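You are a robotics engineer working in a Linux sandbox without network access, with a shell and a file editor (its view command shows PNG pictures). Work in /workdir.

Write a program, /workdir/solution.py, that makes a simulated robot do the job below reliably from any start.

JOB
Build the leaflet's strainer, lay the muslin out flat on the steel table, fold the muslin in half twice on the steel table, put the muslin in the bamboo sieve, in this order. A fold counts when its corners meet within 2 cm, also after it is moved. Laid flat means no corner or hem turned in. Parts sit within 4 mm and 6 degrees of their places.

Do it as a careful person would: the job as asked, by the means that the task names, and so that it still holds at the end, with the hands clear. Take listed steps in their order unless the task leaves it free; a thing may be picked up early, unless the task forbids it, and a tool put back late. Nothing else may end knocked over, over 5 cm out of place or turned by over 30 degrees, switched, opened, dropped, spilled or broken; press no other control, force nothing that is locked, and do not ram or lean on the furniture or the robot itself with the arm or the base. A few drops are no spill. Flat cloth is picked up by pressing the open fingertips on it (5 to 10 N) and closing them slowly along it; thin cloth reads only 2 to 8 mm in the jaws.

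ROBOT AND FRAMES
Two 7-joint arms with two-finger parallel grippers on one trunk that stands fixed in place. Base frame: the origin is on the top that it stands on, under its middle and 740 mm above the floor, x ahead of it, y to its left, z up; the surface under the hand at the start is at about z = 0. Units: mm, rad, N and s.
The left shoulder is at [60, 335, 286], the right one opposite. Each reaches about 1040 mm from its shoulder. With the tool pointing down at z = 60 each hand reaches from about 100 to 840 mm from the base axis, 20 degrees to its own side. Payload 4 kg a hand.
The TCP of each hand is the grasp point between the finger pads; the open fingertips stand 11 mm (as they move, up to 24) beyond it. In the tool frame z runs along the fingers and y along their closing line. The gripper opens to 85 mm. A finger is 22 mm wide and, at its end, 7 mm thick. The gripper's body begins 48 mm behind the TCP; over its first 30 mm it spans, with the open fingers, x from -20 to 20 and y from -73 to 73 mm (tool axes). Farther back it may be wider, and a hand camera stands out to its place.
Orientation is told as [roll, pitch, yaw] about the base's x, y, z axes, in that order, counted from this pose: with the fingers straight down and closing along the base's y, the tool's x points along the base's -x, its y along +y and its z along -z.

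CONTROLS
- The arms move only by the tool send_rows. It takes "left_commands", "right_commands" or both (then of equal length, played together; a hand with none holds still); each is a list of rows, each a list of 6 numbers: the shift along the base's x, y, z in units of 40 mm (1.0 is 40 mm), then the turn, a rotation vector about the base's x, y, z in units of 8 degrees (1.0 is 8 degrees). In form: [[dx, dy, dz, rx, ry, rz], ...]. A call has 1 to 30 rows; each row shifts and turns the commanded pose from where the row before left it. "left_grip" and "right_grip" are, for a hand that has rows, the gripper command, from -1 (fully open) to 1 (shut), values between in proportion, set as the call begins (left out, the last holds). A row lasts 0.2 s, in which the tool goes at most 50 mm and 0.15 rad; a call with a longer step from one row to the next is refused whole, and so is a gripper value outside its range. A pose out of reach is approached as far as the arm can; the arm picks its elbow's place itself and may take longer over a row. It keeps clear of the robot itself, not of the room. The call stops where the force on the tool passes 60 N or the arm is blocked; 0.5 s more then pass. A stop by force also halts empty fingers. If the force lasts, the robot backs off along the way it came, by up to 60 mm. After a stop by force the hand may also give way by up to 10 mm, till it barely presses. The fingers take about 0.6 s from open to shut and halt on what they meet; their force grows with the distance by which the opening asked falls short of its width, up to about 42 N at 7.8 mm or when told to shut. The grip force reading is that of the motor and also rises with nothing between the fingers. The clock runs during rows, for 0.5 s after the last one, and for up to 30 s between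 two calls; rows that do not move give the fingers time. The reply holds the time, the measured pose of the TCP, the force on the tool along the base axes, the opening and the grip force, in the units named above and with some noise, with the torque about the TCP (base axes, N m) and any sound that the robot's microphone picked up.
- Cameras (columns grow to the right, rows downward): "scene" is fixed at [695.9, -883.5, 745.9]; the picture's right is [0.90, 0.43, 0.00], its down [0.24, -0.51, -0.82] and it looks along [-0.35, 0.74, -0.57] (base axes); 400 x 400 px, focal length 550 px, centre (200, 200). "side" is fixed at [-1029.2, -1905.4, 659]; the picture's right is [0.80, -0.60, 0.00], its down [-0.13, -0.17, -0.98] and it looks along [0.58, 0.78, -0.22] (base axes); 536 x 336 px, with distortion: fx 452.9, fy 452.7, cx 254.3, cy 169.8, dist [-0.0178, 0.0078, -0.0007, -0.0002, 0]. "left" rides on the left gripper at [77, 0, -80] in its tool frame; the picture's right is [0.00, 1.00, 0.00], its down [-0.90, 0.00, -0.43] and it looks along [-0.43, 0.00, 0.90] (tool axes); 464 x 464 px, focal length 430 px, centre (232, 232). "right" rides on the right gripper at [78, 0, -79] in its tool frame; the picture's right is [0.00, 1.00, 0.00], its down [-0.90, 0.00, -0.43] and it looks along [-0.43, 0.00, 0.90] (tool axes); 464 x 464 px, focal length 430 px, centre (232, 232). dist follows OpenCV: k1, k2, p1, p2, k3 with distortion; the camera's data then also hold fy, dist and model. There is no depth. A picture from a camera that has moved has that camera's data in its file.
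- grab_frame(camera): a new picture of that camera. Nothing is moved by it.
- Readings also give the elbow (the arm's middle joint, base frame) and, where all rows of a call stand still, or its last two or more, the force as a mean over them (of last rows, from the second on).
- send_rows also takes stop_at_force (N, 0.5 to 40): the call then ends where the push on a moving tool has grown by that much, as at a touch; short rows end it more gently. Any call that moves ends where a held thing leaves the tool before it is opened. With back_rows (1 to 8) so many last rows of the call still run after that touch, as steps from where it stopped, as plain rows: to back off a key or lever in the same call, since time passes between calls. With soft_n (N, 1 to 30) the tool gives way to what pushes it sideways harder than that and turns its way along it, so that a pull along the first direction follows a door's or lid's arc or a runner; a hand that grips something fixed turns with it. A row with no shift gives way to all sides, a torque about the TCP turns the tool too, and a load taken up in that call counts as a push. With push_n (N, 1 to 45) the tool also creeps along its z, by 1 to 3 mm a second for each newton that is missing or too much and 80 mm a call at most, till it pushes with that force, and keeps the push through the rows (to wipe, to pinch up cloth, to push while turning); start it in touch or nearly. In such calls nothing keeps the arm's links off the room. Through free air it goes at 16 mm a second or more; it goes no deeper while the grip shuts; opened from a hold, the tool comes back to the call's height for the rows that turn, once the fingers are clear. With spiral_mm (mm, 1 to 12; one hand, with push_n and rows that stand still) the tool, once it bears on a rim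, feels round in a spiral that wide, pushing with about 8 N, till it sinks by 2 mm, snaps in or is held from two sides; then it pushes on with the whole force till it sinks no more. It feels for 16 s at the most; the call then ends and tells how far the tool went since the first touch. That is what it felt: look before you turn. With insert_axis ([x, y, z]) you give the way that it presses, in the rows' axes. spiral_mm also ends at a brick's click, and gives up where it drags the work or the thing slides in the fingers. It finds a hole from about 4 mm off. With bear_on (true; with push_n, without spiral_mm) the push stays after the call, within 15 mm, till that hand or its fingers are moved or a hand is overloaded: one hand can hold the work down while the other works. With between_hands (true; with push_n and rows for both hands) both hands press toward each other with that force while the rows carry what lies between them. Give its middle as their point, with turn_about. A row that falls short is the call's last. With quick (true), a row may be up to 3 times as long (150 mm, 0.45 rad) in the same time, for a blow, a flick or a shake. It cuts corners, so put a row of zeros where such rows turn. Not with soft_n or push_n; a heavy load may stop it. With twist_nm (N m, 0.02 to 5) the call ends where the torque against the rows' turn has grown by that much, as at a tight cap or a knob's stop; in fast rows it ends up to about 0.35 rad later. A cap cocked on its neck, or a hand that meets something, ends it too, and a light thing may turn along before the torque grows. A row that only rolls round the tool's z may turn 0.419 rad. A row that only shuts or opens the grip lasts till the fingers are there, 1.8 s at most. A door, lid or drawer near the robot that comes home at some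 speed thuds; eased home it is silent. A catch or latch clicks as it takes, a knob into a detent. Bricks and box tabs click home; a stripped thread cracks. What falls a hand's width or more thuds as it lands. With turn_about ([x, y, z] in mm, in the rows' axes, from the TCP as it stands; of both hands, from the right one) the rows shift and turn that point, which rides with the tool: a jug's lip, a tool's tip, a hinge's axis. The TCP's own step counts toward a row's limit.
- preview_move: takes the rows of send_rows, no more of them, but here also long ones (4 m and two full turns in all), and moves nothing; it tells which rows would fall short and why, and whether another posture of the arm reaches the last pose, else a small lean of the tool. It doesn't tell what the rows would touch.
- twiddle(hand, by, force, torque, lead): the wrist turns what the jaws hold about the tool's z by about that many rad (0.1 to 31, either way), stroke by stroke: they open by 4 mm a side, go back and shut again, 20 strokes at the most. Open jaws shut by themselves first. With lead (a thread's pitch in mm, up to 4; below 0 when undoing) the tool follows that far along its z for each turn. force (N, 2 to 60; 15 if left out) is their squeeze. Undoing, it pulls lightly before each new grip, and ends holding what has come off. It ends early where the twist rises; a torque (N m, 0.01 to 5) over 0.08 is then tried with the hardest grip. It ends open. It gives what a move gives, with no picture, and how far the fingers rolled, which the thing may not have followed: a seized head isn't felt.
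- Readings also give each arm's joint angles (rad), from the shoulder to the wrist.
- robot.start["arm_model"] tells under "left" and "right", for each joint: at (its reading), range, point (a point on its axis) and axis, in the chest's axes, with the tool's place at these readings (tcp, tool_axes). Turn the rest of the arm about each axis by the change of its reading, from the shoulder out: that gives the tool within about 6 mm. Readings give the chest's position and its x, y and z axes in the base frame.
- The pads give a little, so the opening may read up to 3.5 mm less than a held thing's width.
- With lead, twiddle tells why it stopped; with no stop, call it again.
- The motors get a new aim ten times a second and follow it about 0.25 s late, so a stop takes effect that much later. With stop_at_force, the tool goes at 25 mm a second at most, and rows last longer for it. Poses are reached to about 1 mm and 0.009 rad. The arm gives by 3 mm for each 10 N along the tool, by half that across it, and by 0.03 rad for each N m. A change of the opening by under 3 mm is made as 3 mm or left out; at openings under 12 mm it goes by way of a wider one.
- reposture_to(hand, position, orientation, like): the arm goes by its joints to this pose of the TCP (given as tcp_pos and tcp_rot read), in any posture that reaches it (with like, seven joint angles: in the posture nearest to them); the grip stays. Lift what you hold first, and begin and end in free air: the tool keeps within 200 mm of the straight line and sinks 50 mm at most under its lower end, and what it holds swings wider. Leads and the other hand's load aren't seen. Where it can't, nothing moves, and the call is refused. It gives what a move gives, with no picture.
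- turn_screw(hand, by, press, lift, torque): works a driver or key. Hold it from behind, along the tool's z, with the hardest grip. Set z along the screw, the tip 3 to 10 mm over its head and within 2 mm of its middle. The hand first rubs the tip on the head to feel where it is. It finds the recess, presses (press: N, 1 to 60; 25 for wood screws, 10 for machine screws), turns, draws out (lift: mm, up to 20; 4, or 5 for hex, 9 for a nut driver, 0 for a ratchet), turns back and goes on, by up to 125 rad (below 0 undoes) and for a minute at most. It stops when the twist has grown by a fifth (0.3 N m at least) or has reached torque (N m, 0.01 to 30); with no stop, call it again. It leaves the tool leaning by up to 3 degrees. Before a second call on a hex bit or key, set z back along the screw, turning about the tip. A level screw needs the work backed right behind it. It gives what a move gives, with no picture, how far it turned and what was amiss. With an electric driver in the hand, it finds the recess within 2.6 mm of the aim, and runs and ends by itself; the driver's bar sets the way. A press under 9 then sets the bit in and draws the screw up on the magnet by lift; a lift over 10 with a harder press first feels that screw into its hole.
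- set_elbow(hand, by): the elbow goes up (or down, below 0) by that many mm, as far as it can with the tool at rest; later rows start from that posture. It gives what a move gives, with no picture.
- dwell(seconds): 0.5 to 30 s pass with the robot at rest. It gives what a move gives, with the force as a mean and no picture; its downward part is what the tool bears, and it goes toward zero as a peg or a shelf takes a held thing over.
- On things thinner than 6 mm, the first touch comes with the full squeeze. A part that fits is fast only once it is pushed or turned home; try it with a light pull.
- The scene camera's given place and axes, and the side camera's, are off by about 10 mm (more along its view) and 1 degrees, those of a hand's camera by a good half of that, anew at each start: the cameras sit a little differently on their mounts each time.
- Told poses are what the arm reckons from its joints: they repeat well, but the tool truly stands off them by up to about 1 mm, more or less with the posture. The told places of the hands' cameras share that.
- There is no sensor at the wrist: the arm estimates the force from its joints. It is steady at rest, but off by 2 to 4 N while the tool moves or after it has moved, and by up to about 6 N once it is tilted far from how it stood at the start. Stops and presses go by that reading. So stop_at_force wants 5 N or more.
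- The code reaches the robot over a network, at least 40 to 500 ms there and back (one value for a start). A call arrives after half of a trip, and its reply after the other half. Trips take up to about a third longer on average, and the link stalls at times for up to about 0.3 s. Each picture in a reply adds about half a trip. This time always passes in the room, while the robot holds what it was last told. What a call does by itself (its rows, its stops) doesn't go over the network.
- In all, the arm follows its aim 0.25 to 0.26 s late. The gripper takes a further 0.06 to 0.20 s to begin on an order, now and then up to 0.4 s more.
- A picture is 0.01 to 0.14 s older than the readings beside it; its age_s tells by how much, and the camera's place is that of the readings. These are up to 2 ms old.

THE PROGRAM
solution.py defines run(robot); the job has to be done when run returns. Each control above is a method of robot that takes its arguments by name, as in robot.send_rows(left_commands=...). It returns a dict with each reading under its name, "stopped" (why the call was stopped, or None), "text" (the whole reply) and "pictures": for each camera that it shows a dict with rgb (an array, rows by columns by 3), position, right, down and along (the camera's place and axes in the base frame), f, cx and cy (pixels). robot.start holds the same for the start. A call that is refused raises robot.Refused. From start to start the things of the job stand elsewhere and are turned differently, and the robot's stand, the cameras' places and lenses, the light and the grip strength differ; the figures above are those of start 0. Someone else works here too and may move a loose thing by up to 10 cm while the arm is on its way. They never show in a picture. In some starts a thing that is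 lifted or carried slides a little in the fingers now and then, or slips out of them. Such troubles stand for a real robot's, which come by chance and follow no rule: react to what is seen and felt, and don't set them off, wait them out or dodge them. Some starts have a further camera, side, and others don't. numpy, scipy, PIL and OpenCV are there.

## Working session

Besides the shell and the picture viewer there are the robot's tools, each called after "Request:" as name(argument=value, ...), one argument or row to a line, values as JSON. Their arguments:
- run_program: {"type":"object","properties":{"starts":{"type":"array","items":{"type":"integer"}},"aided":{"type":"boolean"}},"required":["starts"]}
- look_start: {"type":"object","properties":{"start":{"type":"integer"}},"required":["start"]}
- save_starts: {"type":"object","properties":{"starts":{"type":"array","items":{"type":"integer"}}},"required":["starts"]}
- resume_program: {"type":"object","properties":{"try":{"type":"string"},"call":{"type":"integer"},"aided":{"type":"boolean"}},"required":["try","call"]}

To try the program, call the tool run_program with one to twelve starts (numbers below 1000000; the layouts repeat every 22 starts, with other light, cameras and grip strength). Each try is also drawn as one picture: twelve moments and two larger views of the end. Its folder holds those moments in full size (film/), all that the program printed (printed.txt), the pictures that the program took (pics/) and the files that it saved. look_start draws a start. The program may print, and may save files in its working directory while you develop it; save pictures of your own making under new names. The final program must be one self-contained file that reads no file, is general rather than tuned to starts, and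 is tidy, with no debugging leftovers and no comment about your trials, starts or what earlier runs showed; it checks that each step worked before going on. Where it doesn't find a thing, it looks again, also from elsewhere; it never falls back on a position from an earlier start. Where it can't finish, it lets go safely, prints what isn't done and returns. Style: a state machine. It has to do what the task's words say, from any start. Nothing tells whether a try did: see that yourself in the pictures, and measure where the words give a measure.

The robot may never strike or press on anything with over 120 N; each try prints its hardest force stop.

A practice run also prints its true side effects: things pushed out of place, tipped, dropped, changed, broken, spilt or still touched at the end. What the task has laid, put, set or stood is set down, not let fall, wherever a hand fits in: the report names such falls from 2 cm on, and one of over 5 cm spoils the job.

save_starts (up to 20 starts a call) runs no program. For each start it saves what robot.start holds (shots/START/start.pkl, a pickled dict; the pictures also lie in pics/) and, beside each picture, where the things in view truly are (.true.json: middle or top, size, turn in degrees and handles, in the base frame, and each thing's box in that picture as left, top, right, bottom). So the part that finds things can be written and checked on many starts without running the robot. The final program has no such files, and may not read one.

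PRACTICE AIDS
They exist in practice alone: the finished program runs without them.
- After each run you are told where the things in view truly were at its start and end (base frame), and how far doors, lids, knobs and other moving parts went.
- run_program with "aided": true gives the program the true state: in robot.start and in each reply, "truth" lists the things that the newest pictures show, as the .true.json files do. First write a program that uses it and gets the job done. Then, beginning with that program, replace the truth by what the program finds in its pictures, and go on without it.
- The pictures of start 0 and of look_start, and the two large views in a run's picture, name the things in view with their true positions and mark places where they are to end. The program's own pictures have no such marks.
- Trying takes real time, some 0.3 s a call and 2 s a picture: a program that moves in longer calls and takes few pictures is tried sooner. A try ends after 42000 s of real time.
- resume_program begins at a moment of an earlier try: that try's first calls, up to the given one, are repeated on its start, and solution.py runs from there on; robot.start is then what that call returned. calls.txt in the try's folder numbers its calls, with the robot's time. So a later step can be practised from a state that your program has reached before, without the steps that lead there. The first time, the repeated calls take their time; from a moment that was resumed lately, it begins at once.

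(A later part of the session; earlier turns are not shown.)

View /workdir/tmp/v.png

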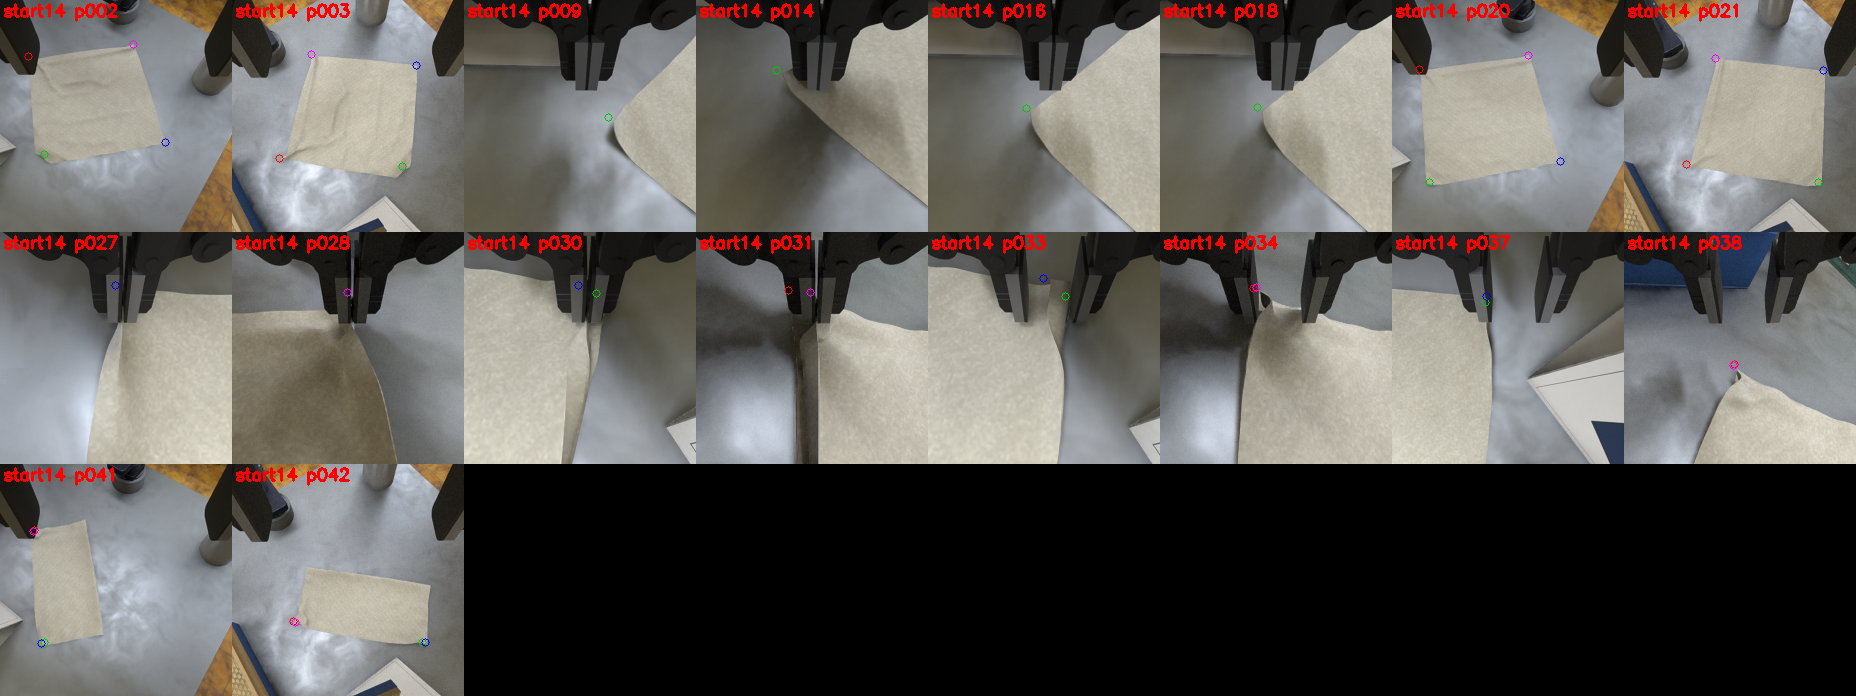

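```bash
cd /workdir && ls && wc -l src/* tools/* && cat src/10_geometry.py src/20_vision.py
```

```text
log.txt
parts
pics
runs
shots
solution.py
src
start0
tmp
tools
  100 src/10_geometry.py
  298 src/20_vision.py
   94 src/30_outline.py
  290 src/40_motion.py
  241 src/50_strainer.py
  271 src/60_muslin.py
   27 src/shim.py
   15 src/x_build.py
   15 tools/col.py
   10 tools/fake.py
   22 tools/grip.py
    3 tools/lg.sh
   41 tools/lib.py
   28 tools/looks.py
    2 tools/mk.sh
   14 tools/mont.py
   11 tools/moved.py
   16 tools/pk.py
   20 tools/st.py
   12 tools/summ.py
    7 tools/t2.py
   14 tools/t3.py
   35 tools/t_plan.py
   19 tools/t_rigid.py
    9 tools/zoom.py
 1614 total
"""Builds the strainer, spreads the muslin, folds it twice and lays it in the sieve.

Lengths are in mm and angles in degrees, in the base frame. A pose is an array
[x, y, z, yaw, pitch, roll]; for a thing, x, y, z is the middle of its underside.
"""
import itertools
from dataclasses import dataclass, field
from functools import cached_property
from typing import Callable

import cv2
import numpy as np
from scipy.ndimage import gaussian_filter1d
from scipy.optimize import least_squares
from scipy.spatial.transform import Rotation

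HANDS = ("left", "right")
OTHER = {"left": "right", "right": "left"}
SIDE = {"left": 1, "right": -1}


class Setback(Exception):
    """A step did not work, but may be tried again."""


# ---------------------------------------------------------------- geometry

def pose(x=0.0, y=0.0, z=0.0, yaw=0.0, pitch=0.0, roll=0.0):
    return np.array([x, y, z, yaw, pitch, roll], float)


def axes_of(p):
    """The rotation matrix of a pose."""
    (cy, cp, cr), (sy, sp, sr) = np.cos(np.radians(p[3:])), np.sin(np.radians(p[3:]))
    return np.array([[cy * cp, cy * sp * sr - sy * cr, cy * sp * cr + sy * sr],
                     [sy * cp, sy * sp * sr + cy * cr, sy * sp * cr - cy * sr],
                     [-sp, cp * sr, cp * cr]])


def to_base(p, points):
    return np.asarray(points, float) @ axes_of(p).T + p[:3]


def to_local(p, points):
    return (np.asarray(points, float) - p[:3]) @ axes_of(p)


def pose_from(place, axes, yaw_near):
    roll, pitch, yaw = Rotation.from_matrix(axes).as_euler("xyz", degrees=True)
    return pose(*place, yaw_near + wrap(yaw - yaw_near), pitch, roll)


def placed(frame, local):
    """A pose that is given in this frame, in the base frame."""
    return pose_from(to_base(frame, local[:3]), axes_of(frame) @ axes_of(local), frame[3] + local[3])


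def seen_from(frame, p):
    """A pose that is given in the base frame, in this frame."""
    return pose_from(to_local(frame, p[:3]), axes_of(frame).T @ axes_of(p), p[3] - frame[3])


def wrap(angle, period=360.0):
    return (angle + period / 2) % period - period / 2


def length(v):
    return np.linalg.norm(v, axis=-1)


def unit(v):
    v = np.asarray(v, float)
    return v / (length(v)[..., None] + 1e-9)


def heading(v):
    return np.degrees(np.arctan2(v[1], v[0]))


def direction(angle):
    return np.array([np.cos(np.radians(angle)), np.sin(np.radians(angle))])


def across(v):
    """A vector of the plane, turned a quarter to the left."""
    return np.stack([-v[..., 1], v[..., 0]], axis=-1)


def at_height(points, z):
    points = np.asarray(points, float)[..., :2]
    return np.concatenate([points, np.broadcast_to(z, points.shape[:-1])[..., None]], axis=-1)


def box_corners(box):
    return np.array(list(itertools.product(*box)), float)


def between(a, b, count):
    """So many evenly spaced poses after a, up to b."""
    return a + np.outer(np.arange(1, count + 1) / count, b - a)


# ---------------------------------------------------------------- pictures

@dataclass(frozen=True)
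class Grid:
    """A map of the table top: rows run along x, columns along y."""
    low: tuple
    high: tuple
    cell: float

    @cached_property
    def points(self):
        spans = [np.arange(a, b, self.cell) for a, b in zip(self.low, self.high)]
        return np.stack(np.meshgrid(*spans, indexing="ij"), axis=-1)

    def pixel(self, points):
        return ((np.asarray(points)[..., :2] - self.low) / self.cell)[..., ::-1]

    def place(self, pixels):
        return np.asarray(pixels)[..., ::-1] * self.cell + self.low


ROOM = Grid((-100, -620), (800, 700), 3.0)


def sample(image, pixels):
    """The image's values at an array (n, m, 2) of pixels, and 0 outside it."""
    pixels = np.clip(pixels, -1e4, 1e4).astype(np.float32)
    return cv2.remap(image.astype(np.float32), pixels[..., 0], pixels[..., 1], cv2.INTER_LINEAR)


class View:
    """A hand camera's picture, with that camera's mounting error and, once known, its colour cast."""

    def __init__(self, picture, hand, mount, cast=None):
        self.hand, self.mount, self.known_cast = hand, mount, cast
        self.rgb = np.asarray(picture["rgb"], np.float32)
        self.told_place = np.array(picture["position"], float)
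        self.told_axes = np.array([picture["right"], picture["down"], picture["along"]], float).T
        self.focal, self.centre = picture["f"], np.array([picture["cx"], picture["cy"]]) - 0.5
        self.clear = np.zeros(self.rgb.shape[:2], np.uint8)
        self.clear[2:-2, 2:-2] = 1

    def camera(self, mount=None):
        mount = self.mount if mount is None else mount
        return self.told_place + self.told_axes @ mount[:3], self.told_axes @ axes_of(mount)

    def project(self, points, mount=None):
        place, axes = self.camera(mount)
        local = (np.asarray(points) - place) @ axes
        return self.centre + self.focal * local[..., :2] / np.maximum(local[..., 2:], 1.0)

    def rays(self, pixels):
        return unit(at_height((np.asarray(pixels) - self.centre) / self.focal, 1.0) @ self.camera()[1].T)

    def hide(self, points):
        """Leaves out what a solid with these corners covers."""
        place, axes = self.camera()
        ahead = points[(points - place) @ axes[:, 2] > 15]
        if len(ahead) > 2:
            cv2.fillConvexPoly(self.clear, cv2.convexHull(self.project(ahead).astype(np.int32)), 0)

    def from_above(self, image, grid, z):
        """The image laid on the plane at height z, and where on it the camera has a clear view."""
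        pixels = self.project(at_height(grid.points, z))
        seen = sample(self.clear, pixels) > 0.99
        return sample(image, pixels) * seen, seen

    @cached_property
    def cast(self):
        """The steel's colour in this picture."""
        logs = np.log(cv2.GaussianBlur(self.rgb, (0, 0), 1.0) + 1)
        red, yellow = logs[..., 0] - logs[..., 1], logs[..., 1] - logs[..., 2]
        grey = (self.clear > 0) & (logs[..., 1] > 4) & (self.rgb.max(axis=2) < 245)
        counts, reds, yellows = np.histogram2d(red[grey], yellow[grey], 50, [(-0.2, 0.14), (-0.26, 0.14)])
        i, j = np.unravel_index(cv2.GaussianBlur(counts, (0, 0), 2).argmax(), counts.shape)
        return np.exp([reds[i:i + 2].mean(), 0, -yellows[j:j + 2].mean()])

    @cached_property
    def balanced(self):
        """The picture, coloured so that the steel is grey."""
        return self.rgb / np.float32(self.cast if self.known_cast is None else self.known_cast)

    @cached_property
    def tint(self):
        """How much redder and how much yellower each pixel is than the steel."""
        r, g, b = cv2.split(np.log(cv2.GaussianBlur(self.balanced, (0, 0), 0.8) + 8))
        return r - g, g - b

    @cached_property
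    def warmth(self):
        """Red against blue, little changed by shade."""
        r, _, b = cv2.split(cv2.GaussianBlur(self.balanced, (0, 0), 0.6))
        return (r - b) / (r + b + 250)


def finger_boxes(opening):
    """The room that the two fingers take, in the hand's frame."""
    inner, outer = opening / 2 - 3, opening / 2 + 45
    return [((-15, 15), (inner * side, outer * side), (opening / 7 - 27, 45)) for side in (-1, 1)]


# ---------------------------------------------------------------- rigid parts

@dataclass(frozen=True)
class Shape:
    name: str
    boxes: tuple               # each as its spans along x, y and z
    period: float              # the turn after which it looks the same
    warm: int = 1              # 1 where it is redder than the steel, -1 where it is bluer
    coloured: Callable = None  # tells from a pixel's tint whether it may be of this part

    @cached_property
    def size(self):
        return np.ptp(np.vstack([box_corners(box) for box in self.boxes]), axis=0)


PAN = Shape("pan", (((-120, 120), (-95, 95), (0, 75)),), 180, -1,
            lambda red, yellow: red + yellow < -0.35)
SIEVE = Shape("sieve", (((-108, 108), (-108, 108), (0, 42)),), 90, 1,
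              lambda red, yellow: (red > 0.08) & (red < 0.4) & (yellow > 0.27) & (yellow > red))
BATTEN = Shape("batten", (((-121, 121), (-7.5, 7.5), (0.5, 17)), ((121, 133.5), (-11.5, 11.5), (0.5, 25)),
                          ((-133.5, -121), (-11.5, 11.5), (0.5, 25))), 180, 1,
               lambda red, yellow: (red > 0.2) & (yellow < red + 0.06))
LEAFLET = Shape("leaflet", (((0, 8), (-210, 210), (0, 297)), ((0, 165), (-160, 160), (90, 200))), 360)
LEAFLET_LEAN = 26

ON_A_TOP = pose(300, 300, 0.01, 60, 0.01, 0.01)     # how far a fit may change each part of a pose
ANYHOW = pose(30, 30, 10, 15, 5, 0.01)
MOUNT_PLAY = pose(6, 6, 8, 0.7, 0.7, 0.7)


@dataclass(eq=False)
class Thing:
    shape: Shape
    pose: np.ndarray
    play: np.ndarray = field(default_factory=ON_A_TOP.copy)
    seen: float = 0.0   # how much of its outline was in view: 1 is once round
    match: float = 0.0  # the share of that which lay on an edge in the picture

    @property
    def found(self):
        return self.seen > 0.45 and self.match > 0.6

    def solids(self, margin=0.0):
        return [to_base(self.pose, box_corners(np.array(box) + [-margin, margin])) for box in self.shape.boxes]


def outline_points(thing, view):
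    """Points of the thing's silhouette in its own frame, and their outward normals in the picture."""
    corners = [box_corners(box) for box in thing.shape.boxes]
    pixels = [view.project(to_base(thing.pose, c)).astype(np.float32) for c in corners]
    hulls = [cv2.convexHull(p, returnPoints=False)[:, 0] for p in pixels]
    points, normals = [], []
    for k, hull in enumerate(hulls):
        others = [pixels[j][hulls[j]] for j in range(len(hulls)) if j != k]
        for a, b in zip(hull, np.roll(hull, -1)):
            edge = corners[k][b] - corners[k][a]
            count = int(min(length(edge) / 3, length(pixels[k][b] - pixels[k][a]) / 2.5))
            along = corners[k][a] + np.outer((np.arange(count) + 1) / (count + 1), edge)
            normal = -across(unit(pixels[k][b] - pixels[k][a]))
            for point, pixel in zip(along, view.project(to_base(thing.pose, along))):
                if all(cv2.pointPolygonTest(other, tuple(pixel), True) < -2 for other in others):
                    points.append(point)
                    normals.append(normal)
    return np.reshape(points, (-1, 3)), np.reshape(normals, (-1, 2))


def find_edges(thing, view, reach):
    """Pairs the silhouette's points with the colour edges found within `reach` pixels of them."""
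    points, normals = outline_points(thing, view)
    if not len(points):
        return points, normals, normals, 0.0, 0.0
    steps = np.arange(-reach - 1, reach + 1.01, 0.25)
    places = to_base(thing.pose, points)
    pixels = view.project(places)
    strides = normals * np.maximum(1, 330 / length(places - view.told_place))[:, None]
    lines = pixels[:, None] + steps[:, None] * strides[:, None]
    visible = sample(view.clear, lines).min(axis=1) > 0.99
    profile = sample(view.warmth, lines) * thing.shape.warm
    drop = profile[:, :-8] - profile[:, 8:]
    peak = (drop * (1 - 0.4 * np.abs(steps[4:-4]) / reach)).argmax(axis=1)
    height = drop[np.arange(len(drop)), peak]
    near = np.abs(np.arange(drop.shape[1]) - peak[:, None]) <= 8
    weights = np.maximum(drop - 0.5 * height[:, None], 0) * near + 1e-12
    offsets = weights @ steps[4:-4] / weights.sum(axis=1)
    good = visible & (height > 0.014)
    found = pixels + offsets[:, None] * strides
    return points[good], normals[good], found[good], visible.mean(), (good & (np.abs(offsets) < 1.6)).mean()


def fit(things, views, reaches=(14, 7, 4, 3), calibrate=False):
    """Moves the things, and with `calibrate` the cameras' mounts too, till the outlines fit the pictures."""
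    mounts = {view.hand: view.mount for view in views} if calibrate else {}
    unknowns = [thing.pose for thing in things] + list(mounts.values())
    first = np.array([thing.pose for thing in things] + [pose() for _ in mounts])
    play = np.array([thing.play for thing in things] + [MOUNT_PLAY for _ in mounts])

    def misfit(change, edges, reach):
        values = first + change.reshape(-1, 6) * play
        mount_of = dict(zip(mounts, values[len(things):]))
        errors = np.concatenate([
            ((view.project(to_base(values[k], points), mount_of.get(view.hand)) - found) * normals).sum(axis=1)
            for k, view, (points, normals, found, _, _) in edges])
        return np.concatenate([errors / (1 + (4 * errors / reach) ** 2) ** 0.35, 2 * change])

    for reach in reaches:
        edges = [(k, view, find_edges(thing, view, reach)) for k, thing in enumerate(things) for view in views]
        change = least_squares(misfit, ((unknowns - first) / play).ravel(), args=(edges, reach),
                               x_scale="jac", max_nfev=12).x
        for unknown, value in zip(unknowns, first + change.reshape(-1, 6) * play):
            unknown[:] = value
    for thing in things:
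        seen, hit = np.sum([find_edges(thing, view, 3)[3:] for view in views], axis=0)
        thing.seen, thing.match = seen, hit / (seen + 1e-9)


def candidates(shape, views, z=0.0, count=3):
    """The likeliest places, by colour and size, of a part that stands at height z."""
    votes, seen = np.zeros((2,) + ROOM.points.shape[:2], np.float32)
    for view in views:
        colour, clear = view.from_above(shape.coloured(*view.tint), ROOM, z + shape.boxes[0][2][1])
        votes += (2 * colour - 1) * clear
        seen += clear
    votes /= np.maximum(seen, 1)
    half = np.array([shape.size[0], np.ptp(shape.boxes[0][1])]) / 2
    offsets = Grid((-180, -180), (181, 181), ROOM.cell).points
    yaws, scores = np.arange(0, shape.period, 3.0), []
    for yaw in yaws:
        beyond = (np.abs(offsets @ axes_of(pose(yaw=yaw))[:2, :2]) - half).max(axis=-1)
        inside, rim = (beyond < 0) & (beyond > -30), (beyond > 5) & (beyond < 20)
        scores.append(cv2.filter2D(votes, -1, (inside / inside.sum() - rim / rim.sum()) / 2,
                                   borderType=cv2.BORDER_CONSTANT))
    best, turn, things = np.max(scores, axis=0), np.argmax(scores, axis=0), []
    while len(things) < count and best.max() > 0.35:
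        cell = np.unravel_index(best.argmax(), best.shape)
        things.append(Thing(shape, pose(*ROOM.points[cell], z, yaws[turn[cell]])))
        local = to_local(things[-1].pose, at_height(ROOM.points, z))[..., :2]
        best[(np.abs(local) < half * [1.5, 1] + 14).all(axis=-1)] = 0
    return things


def find(shape, views, z=0.0, play=ON_A_TOP):
    """All parts of this shape that the views show standing at height z."""
    things = []
    for thing in candidates(shape, views, z):
        thing.play = play
        fit([thing], views)
        if thing.found and all(length((thing.pose - other.pose)[:2]) > 15 for other in things):
            things.append(thing)
    return things


# ---------------------------------------------------------------- the room

def pale(red, yellow):
    return (np.abs(red) < 0.12) & (np.abs(yellow) < 0.22)


# Rows across the leaflet's lower drawings: how far up its face, from where to where, and the colour.
LEAFLET_PRINT = (
    (10, -200, 200, pale), (22, -148, -52, SIEVE.coloured), (25, 110, 200, pale), (44, 85, 148, PAN.coloured),
    (70, -205, -162, pale), (70, -148, -52, SIEVE.coloured), (70, -40, 30, pale), (70, 70, 135, SIEVE.coloured),
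    (90, 42, 162, SIEVE.coloured), (90, 170, 205, pale), (114, -148, -52, SIEVE.coloured),
    (114, 65, 130, SIEVE.coloured), (134, 10, 200, pale))


def mapped(views, coloured, z=0.0):
    """For each place at height z, the share of the views of it that show this colour."""
    maps = [view.from_above(coloured(*view.tint), ROOM, z) for view in views]
    return sum(colour for colour, _ in maps) / np.maximum(sum(np.float32(seen) for _, seen in maps), 1)


def find_leaflet(views):
    """The leaflet, by its drawings."""
    maps = [mapped(views, coloured, up * np.cos(np.radians(LEAFLET_LEAN))) for up, _, _, coloured in LEAFLET_PRINT]
    offsets = Grid((-240, -240), (241, 241), ROOM.cell)
    best, leaflet = 0.7 * len(maps), None
    for yaw in np.arange(-30, 30.1, 1.5):
        face, score = pose(yaw=yaw, pitch=LEAFLET_LEAN), 0.0
        for colour, (up, start, end, _) in zip(maps, LEAFLET_PRINT):
            a, b = np.round(offsets.pixel(to_base(face, [[0, start, up], [0, end, up]]))).astype(int)
            row = cv2.line(np.zeros(offsets.points.shape[:2], np.float32), a, b, 1.0)
            score = score + cv2.filter2D(colour, -1, row / row.sum(), borderType=cv2.BORDER_CONSTANT)
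        score = cv2.GaussianBlur(score, (0, 0), 1)
        if score.max() > best:
            face[:2] = ROOM.points[np.unravel_index(score.argmax(), score.shape)]
            best, leaflet = score.max(), Thing(LEAFLET, face)
    return leaflet


def find_table(views):
    """The steel top's far edge (x), and its right and its left edge (y)."""
    steel = mapped(views, lambda red, yellow: (np.abs(red) < 0.07) & (np.abs(yellow) < 0.24)) > 0.4
    steel = cv2.morphologyEx(steel.astype(np.uint8), cv2.MORPH_OPEN, np.ones((6, 6), np.uint8))
    xs, ys = ROOM.points[steel.sum(axis=1) > 25, 0, 0], ROOM.points[0, steel.sum(axis=0) > 25, 1]
    return (xs.max(), ys.min(), ys.max()) if len(xs) and len(ys) else None
```

```bash
cd /workdir && cat src/30_outline.py src/40_motion.py
```

```text
# ---------------------------------------------------------------- the muslin's outline

FINE = Grid((-20, -340), (700, 520), 1.5)


@dataclass
class Tip:
    """A place where the outline comes to a point."""
    place: np.ndarray
    outward: np.ndarray
    angle: float
    index: int


@dataclass
class Outline:
    points: np.ndarray   # 2 mm apart, anticlockwise
    hidden: np.ndarray   # those of them beyond which no camera could see

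    @cached_property
    def area(self):
        return cv2.contourArea(self.points)

    @cached_property
    def middle(self):
        moments = cv2.moments(self.points)
        return np.array([moments["m10"], moments["m01"]]) / moments["m00"]

    @cached_property
    def box(self):
        """The corners of the smallest rectangle round it, anticlockwise, with a long side first."""
        corners = cv2.boxPoints(cv2.minAreaRect(self.points)).astype(float)
        corners = corners[np.argsort(heading((corners - corners.mean(axis=0)).T))]
        return np.roll(corners, -length(np.diff(corners[:3], axis=0)).argmax(), axis=0)

    @cached_property
    def size(self):
        return length(np.diff(self.box[:3], axis=0))

    def depth(self, point):
        """How far inside the outline a point lies."""
        return cv2.pointPolygonTest(self.points, tuple(map(float, point[:2])), True)

    @cached_property
    def tips(self):
        behind, ahead = (unit(sum(np.roll(self.points, way * k, axis=0) - self.points for k in range(8, 22)))
                         for way in (1, -1))
        angles = (heading(behind.T) - heading(ahead.T)) % 360
        sharpest = np.min([np.roll(angles, k) for k in range(-11, 12)], axis=0)
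        return [Tip(self.points[k].astype(float), -unit(behind[k] + ahead[k]), angles[k], k)
                for k in np.flatnonzero((angles == sharpest) & (angles < 155))]

    def stretch(self, first, second):
        """The outline's points from one tip on to another."""
        return np.roll(self.points, -first.index, axis=0)[:(second.index - first.index) % len(self.points) + 1]


def find_cloth(views, room):
    """The outline of what is warm in colour in every view of it and has a sharp edge, unlike the steel's reflections."""
    x, y = FINE.points.transpose(2, 0, 1)
    on_table = (x < room.wall - 10) & (y < room.left_edge - 6)
    maps, proofs = [], 0
    for view in views:
        for solid in room.solids():
            view.hide(solid)
        glare = cv2.GaussianBlur(view.rgb[..., 0], (0, 0), 0.8) > 246
        maps.append(view.from_above(np.maximum(view.warmth, np.where(glare, 0.06, -1)), FINE, 2))
        proofs = proofs + view.from_above(2 - glare, FINE, 2)[0]
    seen = on_table & (proofs > 1.5)
    warmth = np.min([np.where(clear, warm, 1) for warm, clear in maps], axis=0) * seen
    disc = cv2.getStructuringElement(cv2.MORPH_ELLIPSE, (9, 9))
    smooth = cv2.GaussianBlur(warmth, (0, 0), 1)
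    contrast = np.max([cv2.morphologyEx(cv2.GaussianBlur(warm, (0, 0), 1), cv2.MORPH_GRADIENT, disc)
                       * cv2.erode(np.uint8(clear), disc, iterations=2) for warm, clear in maps], axis=0)
    best, core = 3.0, None
    for level in np.arange(0.015, 0.061, 0.005):
        patches = cv2.morphologyEx(np.uint8((smooth > level) & (smooth < 0.13)), cv2.MORPH_OPEN, np.ones((3, 3)))
        for rim in cv2.findContours(patches, cv2.RETR_EXTERNAL, cv2.CHAIN_APPROX_NONE)[0]:
            score = (np.minimum(contrast[rim[:, 0, 1], rim[:, 0, 0]], 0.06) - 0.025).sum()
            if score > best and cv2.contourArea(rim) * FINE.cell ** 2 > 2500:
                best, core = score, cv2.fillPoly(np.zeros_like(patches), [rim], 1)
    if core is None:
        return None
    high, low = cv2.dilate(smooth, disc), cv2.erode(smooth, disc)
    edge = (2 * warmth > high + low) & (high - low > 0.025)
    cloth = (cv2.dilate(core, disc) & edge) | cv2.erode(core, np.ones((3, 3)))
    rim = max(cv2.findContours(cloth, cv2.RETR_EXTERNAL, cv2.CHAIN_APPROX_NONE)[0], key=len)[:, 0]
    points = gaussian_filter1d(FINE.place(rim), 1.2, axis=0, mode="wrap")
    run = np.cumsum(length(points - np.roll(points, 1, axis=0)))
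    points = np.column_stack([np.interp(np.arange(0, run[-1], 2), run, v, period=run[-1]) for v in points.T])
    hidden = sample(cv2.erode(np.uint8(seen), disc), FINE.pixel(points)[None])[0] < 0.5
    return Outline(np.float32(points), points[hidden])


# ---------------------------------------------------------------- room and reach

SHOULDER = {hand: np.array([60.0, 335.0 * SIDE[hand], 286.0]) for hand in HANDS}
UPPER_ARM, FOREARM, HAND_LENGTH = 421, 314, 310
WIDE_OPEN = 85
PARKED = {"left": pose(400, 420, 320, 150), "right": pose(400, -440, 320, 210)}


def hand_balls(p, opening):
    """Balls (x, y, z, radius) that fill a hand, its camera and its wrist."""
    finger = opening / 2
    balls = [(-78, 0, 100, 20), (45, 0, 105, 24), (0, 0, 125, 40), (0, 0, 175, 38), (0, 0, 225, 38),
             (0, 0, 275, 48), (0, 0, 310, 55)]
    for side in (-1, 1):
        balls += [(-55, 28 * side, 155, 26), (0, 48 * side, 72, 22), (0, (finger + 18) * side, 32, 17),
                  (0, (finger + 2) * side, -6, 10)]
    balls = np.array(balls, float)
    return np.column_stack([to_base(p, balls[:, :3]), balls[:, 3]])


def gap(balls, others):
    return (length(balls[:, None, :3] - others[:, :3]) - balls[:, None, 3] - others[:, 3]).min()


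def wrist_of(hand, p):
    """Where the wrist is, from the shoulder."""
    return to_base(p, [0, 0, HAND_LENGTH]) - SHOULDER[hand]


def unwound(hand, p):
    """The pose with its yaw counted within the one turn that the wrist can make."""
    bearing = heading(wrist_of(hand, p))
    return pose(*p[:3], bearing + (p[3] - bearing) % 360, *p[4:])


def forearm_to(wrist):
    """The forearm's direction, with the elbow up."""
    reach = length(wrist)
    bend = np.clip((FOREARM ** 2 + reach ** 2 - UPPER_ARM ** 2) / (2 * FOREARM * reach), -1, 1)
    slope = np.arcsin(wrist[2] / reach) - np.arccos(bend)
    return np.append(unit(wrist[:2]) * np.cos(slope), np.sin(slope))


def arm_balls(hand, p):
    wrist = wrist_of(hand, p)
    elbow = wrist - FOREARM * forearm_to(wrist)
    points = np.vstack([between(wrist, elbow, 4), between(elbow, 0.5 * elbow, 2)])
    return np.column_stack([points + SHOULDER[hand], np.full(len(points), 55)])


def strain(hand, p):
    """0 where the arm takes this pose with ease, 1 or more at its limits."""
    wrist = wrist_of(hand, p)
    reach, out = length(wrist), length(wrist[:2])
    kink = np.degrees(np.arccos(np.clip(-forearm_to(wrist) @ axes_of(p)[:, 2], -1, 1)))
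    twist = abs(p[3] - heading(wrist) - 180)
    return max(0.0, (300 - reach) / 45, (reach - 680) / 42, (270 - out) / 110, (kink - 95) / 20,
               (twist - 140) / 30, (abs(heading(wrist)) - 80) / 30)


class Room:
    """What the hands have to keep clear of."""

    POSTS = ((0, 0, 62, 120), (0, 0, 35, 800), (60, 330, 50, 340), (60, -330, 50, 340))  # x, y, radius, height

    def __init__(self):
        self.wall, self.right_edge, self.left_edge = np.inf, -np.inf, np.inf
        self.things = []

    def distances(self, points, ignore=()):
        """From each point to the nearest obstacle other than the table top."""
        nearest = self.wall - points[:, 0]
        for x, y, radius, height in self.POSTS:
            nearest = np.minimum(nearest, np.maximum(length(points[:, :2] - [x, y]) - radius, points[:, 2] - height))
        for thing in self.things:
            if thing not in ignore:
                local = to_local(thing.pose, points)
                for low, high in np.transpose(thing.shape.boxes, (0, 2, 1)):
                    beyond = np.maximum(low - local, local - high)
                    nearest = np.minimum(nearest, length(np.maximum(beyond, 0)) + np.minimum(beyond.max(axis=1), 0))
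        return nearest

    def solids(self):
        """The corners of everything that may block a view."""
        ring = direction(np.arange(0, 360, 30)).T
        posts = [np.vstack([at_height([x, y] + radius * ring, z) for z in (0, min(height, 340))])
                 for x, y, radius, height in self.POSTS]
        return posts + [thing.solids(4)[0] for thing in self.things]

    def clearance(self, balls, ignore=()):
        return (self.distances(balls[:, :3], ignore) - balls[:, 3]).min()


def eye_pose(target, distance, yaw, tilt=0.0):
    """The hand's pose in which its camera looks at the target, so far tilted from straight down."""
    p = pose(yaw=yaw, pitch=25.5 - tilt)
    p[:3] = to_base(pose(*target, yaw, -tilt), [0, 0, distance]) - axes_of(p) @ [-77, 0, 80]
    return p


# ---------------------------------------------------------------- the arms

class Slipped(Setback):
    """What a hand held has left it."""


class Arms:
    def __init__(self, robot, room):
        self.robot, self.room = robot, room
        self.readings = robot.start
        self.mounts = {hand: pose() for hand in HANDS}
        self.casts = {}
        self.last_yaw = {hand: 180.0 for hand in HANDS}

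    def pose(self, hand):
        roll, pitch, yaw = np.degrees(self.readings[hand + "_tcp_rot"])
        yaw = self.last_yaw[hand] + wrap(yaw - self.last_yaw[hand])
        return pose(*self.readings[hand + "_tcp_pos"], yaw, pitch, roll)

    def opening(self, hand):
        return self.readings[hand + "_gripper_width"]

    def force(self, hand):
        return np.array(self.readings[hand + "_contact_force"], float)

    def balls(self, hand):
        return hand_balls(self.pose(hand), self.opening(hand))

    def play(self, paths, grips=None, **options):
        """Takes the hands through their poses, one a row. Tells whether a touch ended it early."""
        rows = {}
        for hand, path in paths.items():
            path = np.vstack([self.pose(hand), path])
            turns = Rotation.from_matrix([axes_of(b) @ axes_of(a).T for a, b in zip(path, path[1:])])
            rows[hand] = np.hstack([np.diff(path[:, :3], axis=0) / 40, turns.as_rotvec(degrees=True) / 8])
        options.update({hand + "_grip": 1 - 2 * opening / WIDE_OPEN for hand, opening in (grips or {}).items()})
        for first in range(0, max(map(len, rows.values())), 30):
            commands = {hand + "_commands": rows[hand][first:first + 30].tolist() for hand in rows}
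            self.readings = self.robot.send_rows(**commands, **options)
            self.last_yaw.update({hand: path[first:first + 30][-1][3] for hand, path in paths.items()})
            stopped = self.readings["stopped"]
            if stopped:
                self.last_yaw.update({hand: unwound(hand, self.pose(hand))[3] for hand in paths})
                if "left the tool" in stopped:
                    raise Slipped(stopped)
                if not options.keys() & {"stop_at_force", "spiral_mm"}:
                    raise Setback(stopped)
                return True
        return False

    def move(self, routes, step=45.0, grips=None, rest=1, **options):
        """Moves each hand in straight lines through its pose or poses, `step` mm a row."""
        routes = {hand: np.vstack([self.pose(hand), route]) for hand, route in routes.items()}
        paths = {hand: [] for hand in routes}
        for k in range(1, max(map(len, routes.values()))):
            legs = {hand: route[[min(k - 1, len(route) - 1), min(k, len(route) - 1)]] for hand, route in routes.items()}
            count = max(max(length((b - a)[:3]) / step, length((b - a)[3:]) / 7.5) for a, b in legs.values())
            for hand, (a, b) in legs.items():
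                paths[hand].extend(between(a, b, int(count) + 1))
        return self.play({hand: path + path[-1:] * rest for hand, path in paths.items()}, grips, **options)

    def shift(self, hands, by, **options):
        return self.move({hand: self.pose(hand) + pose(*by) for hand in hands}, **options)

    def grip(self, hands, opening, **options):
        self.shift(hands, (0, 0, 0), grips={hand: opening for hand in hands}, **{"rest": 0, **options})

    def route(self, hand, start, goal, load=None, ignore=()):
        """The shortest of some simple routes that keeps the hand, and the balls of its load, clear."""
        other = np.vstack([self.balls(OTHER[hand]), arm_balls(OTHER[hand], self.pose(OTHER[hand]))])

        def trouble(p):
            balls = np.vstack([hand_balls(p, self.opening(hand)), arm_balls(hand, p)])
            if load is not None:
                balls = np.vstack([balls, np.column_stack([to_base(p, load[:, :3]), load[:, 3]])])
            return np.array([15 - self.room.clearance(balls, ignore), 15 - gap(balls, other),
                             30 * (strain(hand, p) - 0.9)])

        def routes():
            yield [goal]
            home = unit((SHOULDER[hand] - (start + goal)[:3] / 2)[:2])
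            detours = [(0, 0), (-70, 0), (70, 0), 110 * home, -110 * home, (-140, 0), (-220, 0)]
            for rise, detour, far, turned in itertools.product((0, 70, 150), detours, (0.5, 0.15, 0.85), (0.5, 0, 1)):
                up, over, middle = start.copy(), goal.copy(), start + far * (goal - start) + pose(*detour)
                up[2] = over[2] = middle[2] = max(start[2], goal[2]) + rise
                middle[3:] = (start + turned * (goal - start))[3:]
                yield [up, middle, over, goal]

        at_ends = np.maximum(np.maximum(trouble(start), trouble(goal)), 0)
        for slack in ((1, 1, 1), (8, 8, 25)):
            for route in routes():
                poses = np.vstack([between(a, b, int(length(b - a) / 20) + 1) for a, b in zip([start] + route, route)])
                if all((trouble(p) < at_ends + slack).all() for p in itertools.chain(poses[::5], poses)):
                    return route
        raise Setback(f"no clear way for the {hand} hand")

    def travel(self, goals, opening=None):
        """Takes empty hands through free air."""
        self.go({hand: self.route(hand, self.pose(hand), goal) for hand, goal in goals.items()}, opening)

    def go(self, routes, opening):
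        """Follows the routes, and straightens an arm whose elbow has drifted on the way."""
        self.move(routes, grips=None if opening is None else {hand: opening for hand in routes}, rest=2)
        goals = {hand: route[-1] for hand, route in routes.items()}
        for hand, goal in goals.items():
            awry = abs(self.readings[hand + "_joint angles"][2]) > 0.9 or length(self.pose(hand) - goal) > 8
            balls = self.balls(hand)
            if awry and goal[2] > 200 and min(self.room.clearance(balls), gap(balls, self.balls(OTHER[hand]))) > 90:
                self.reposture(hand, goal)
        self.check_arrival(goals)

    def travel_together(self, goals, opening=None):
        """Takes both empty hands through free air, also where each is in the other's way."""
        starts = {hand: self.pose(hand) for hand in HANDS}
        ends = np.array([[starts[hand] for hand in HANDS], [goals.get(hand, PARKED[hand]) for hand in HANDS]])
        width = max(self.opening(hand) for hand in HANDS) if opening is None else opening

        def trouble(pair):
            bodies = [np.vstack([hand_balls(p, width), arm_balls(hand, p)]) for hand, p in zip(HANDS, pair)]
            return np.array([15 - self.room.clearance(np.vstack(bodies)), 20 - gap(*bodies),
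                             *(30 * (strain(hand, p) - 0.9) for hand, p in zip(HANDS, pair))])

        def routes():
            yield ends
            for apart, rise, ahead in itertools.product((0, 80, 160, 260), (0, 100), (0, 80, -80)):
                up, over, middle = ends[0].copy(), ends[1].copy(), ends.mean(axis=0) + [pose(ahead, apart), pose(ahead, -apart)]
                for pair in (up, over, middle):
                    pair[:, 2] = np.maximum(pair[:, 2], 200 + rise)
                yield np.array([ends[0], up, middle, over, ends[1]])
            yield np.array([ends[0], up, [PARKED[hand] for hand in HANDS], over, ends[1]])

        at_ends = np.maximum(np.maximum(*map(trouble, ends)), 0)
        for slack, route in itertools.product(((1, 1, 1, 1), (8, 12, 25, 25)), list(routes())):
            pairs = [a + done * (b - a) for a, b in zip(route, route[1:])
                     for done in np.linspace(0, 1, int(length(b - a).max() / 25) + 2)]
            if all((trouble(pair) < at_ends + slack).all() for pair in pairs[::4] + pairs):
                self.go(dict(zip(HANDS, route[1:].swapaxes(0, 1))), opening)
                return
        ahead = max(HANDS, key=lambda hand: goals[hand][0])
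        for hand in sorted(HANDS, key=lambda hand: starts[hand][0]):
            self.park(hand)
        for hand in (ahead, OTHER[ahead]):
            self.travel({hand: goals[hand]}, opening)

    def check_arrival(self, goals):
        for hand, goal in goals.items():
            if length(self.pose(hand) - goal) > 8:
                raise Setback(f"the {hand} hand fell short of its place")

    def reposture(self, hand, p):
        """Goes to a pose in free air, with the elbow up and the wrist unwound."""
        bearing = heading(wrist_of(hand, p))
        like = [-SIDE[hand] * np.radians(bearing), 0.2, 0, 1.6, 0, 1.3, -SIDE[hand] * np.radians(p[3] - bearing - 180)]
        self.readings = self.robot.reposture_to(hand=hand, position=p[:3].tolist(), like=[float(v) for v in like],
                                                orientation=np.radians(wrap(p[:2:-1])).tolist())
        self.last_yaw[hand] = p[3]

    def park(self, *hands):
        away = {hand: PARKED[hand] for hand in hands if length(self.pose(hand) - PARKED[hand]) > 8}
        if away:
            self.travel(away)

    def viewpoint(self, hand, target, distance, yaws=range(0, 360, 30), tilts=(0, 12, 25)):
        """The easiest of these poses for looking at the target. The first of the tilts is preferred."""
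        def cost(p):
            balls = hand_balls(p, WIDE_OPEN)
            tight = max(0, 30 - self.room.clearance(balls), 50 - gap(balls, self.balls(OTHER[hand])))
            return (3 * strain(hand, p) ** 2 + tight / 10 + abs(p[3] - self.pose(hand)[3]) / 400
                    + abs(p[4] - poses[0][4]) / 60)

        poses = [unwound(hand, eye_pose(target, distance, yaw, tilt)) for tilt in tilts for yaw in yaws]
        return min(poses, key=cost)

    def look(self, hand):
        picture = self.robot.grab_frame(camera=hand)["pictures"][hand]
        view = View(picture, hand, self.mounts[hand], self.casts.get(hand))
        for box in finger_boxes(self.opening(hand)):
            view.hide(to_base(self.pose(hand), box_corners(box)))
        for *centre, radius in self.balls(OTHER[hand]):
            view.hide(centre + box_corners([(-radius, radius)] * 3) @ view.told_axes.T)
        return view

    def look_from(self, viewpoints):
        (self.travel if len(viewpoints) == 1 else self.travel_together)(viewpoints, WIDE_OPEN)
        return [self.look(hand) for hand in viewpoints]

    def look_at(self, hand, *where, **how):
        return self.look_from({hand: self.viewpoint(hand, *where, **how)})[0]
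```

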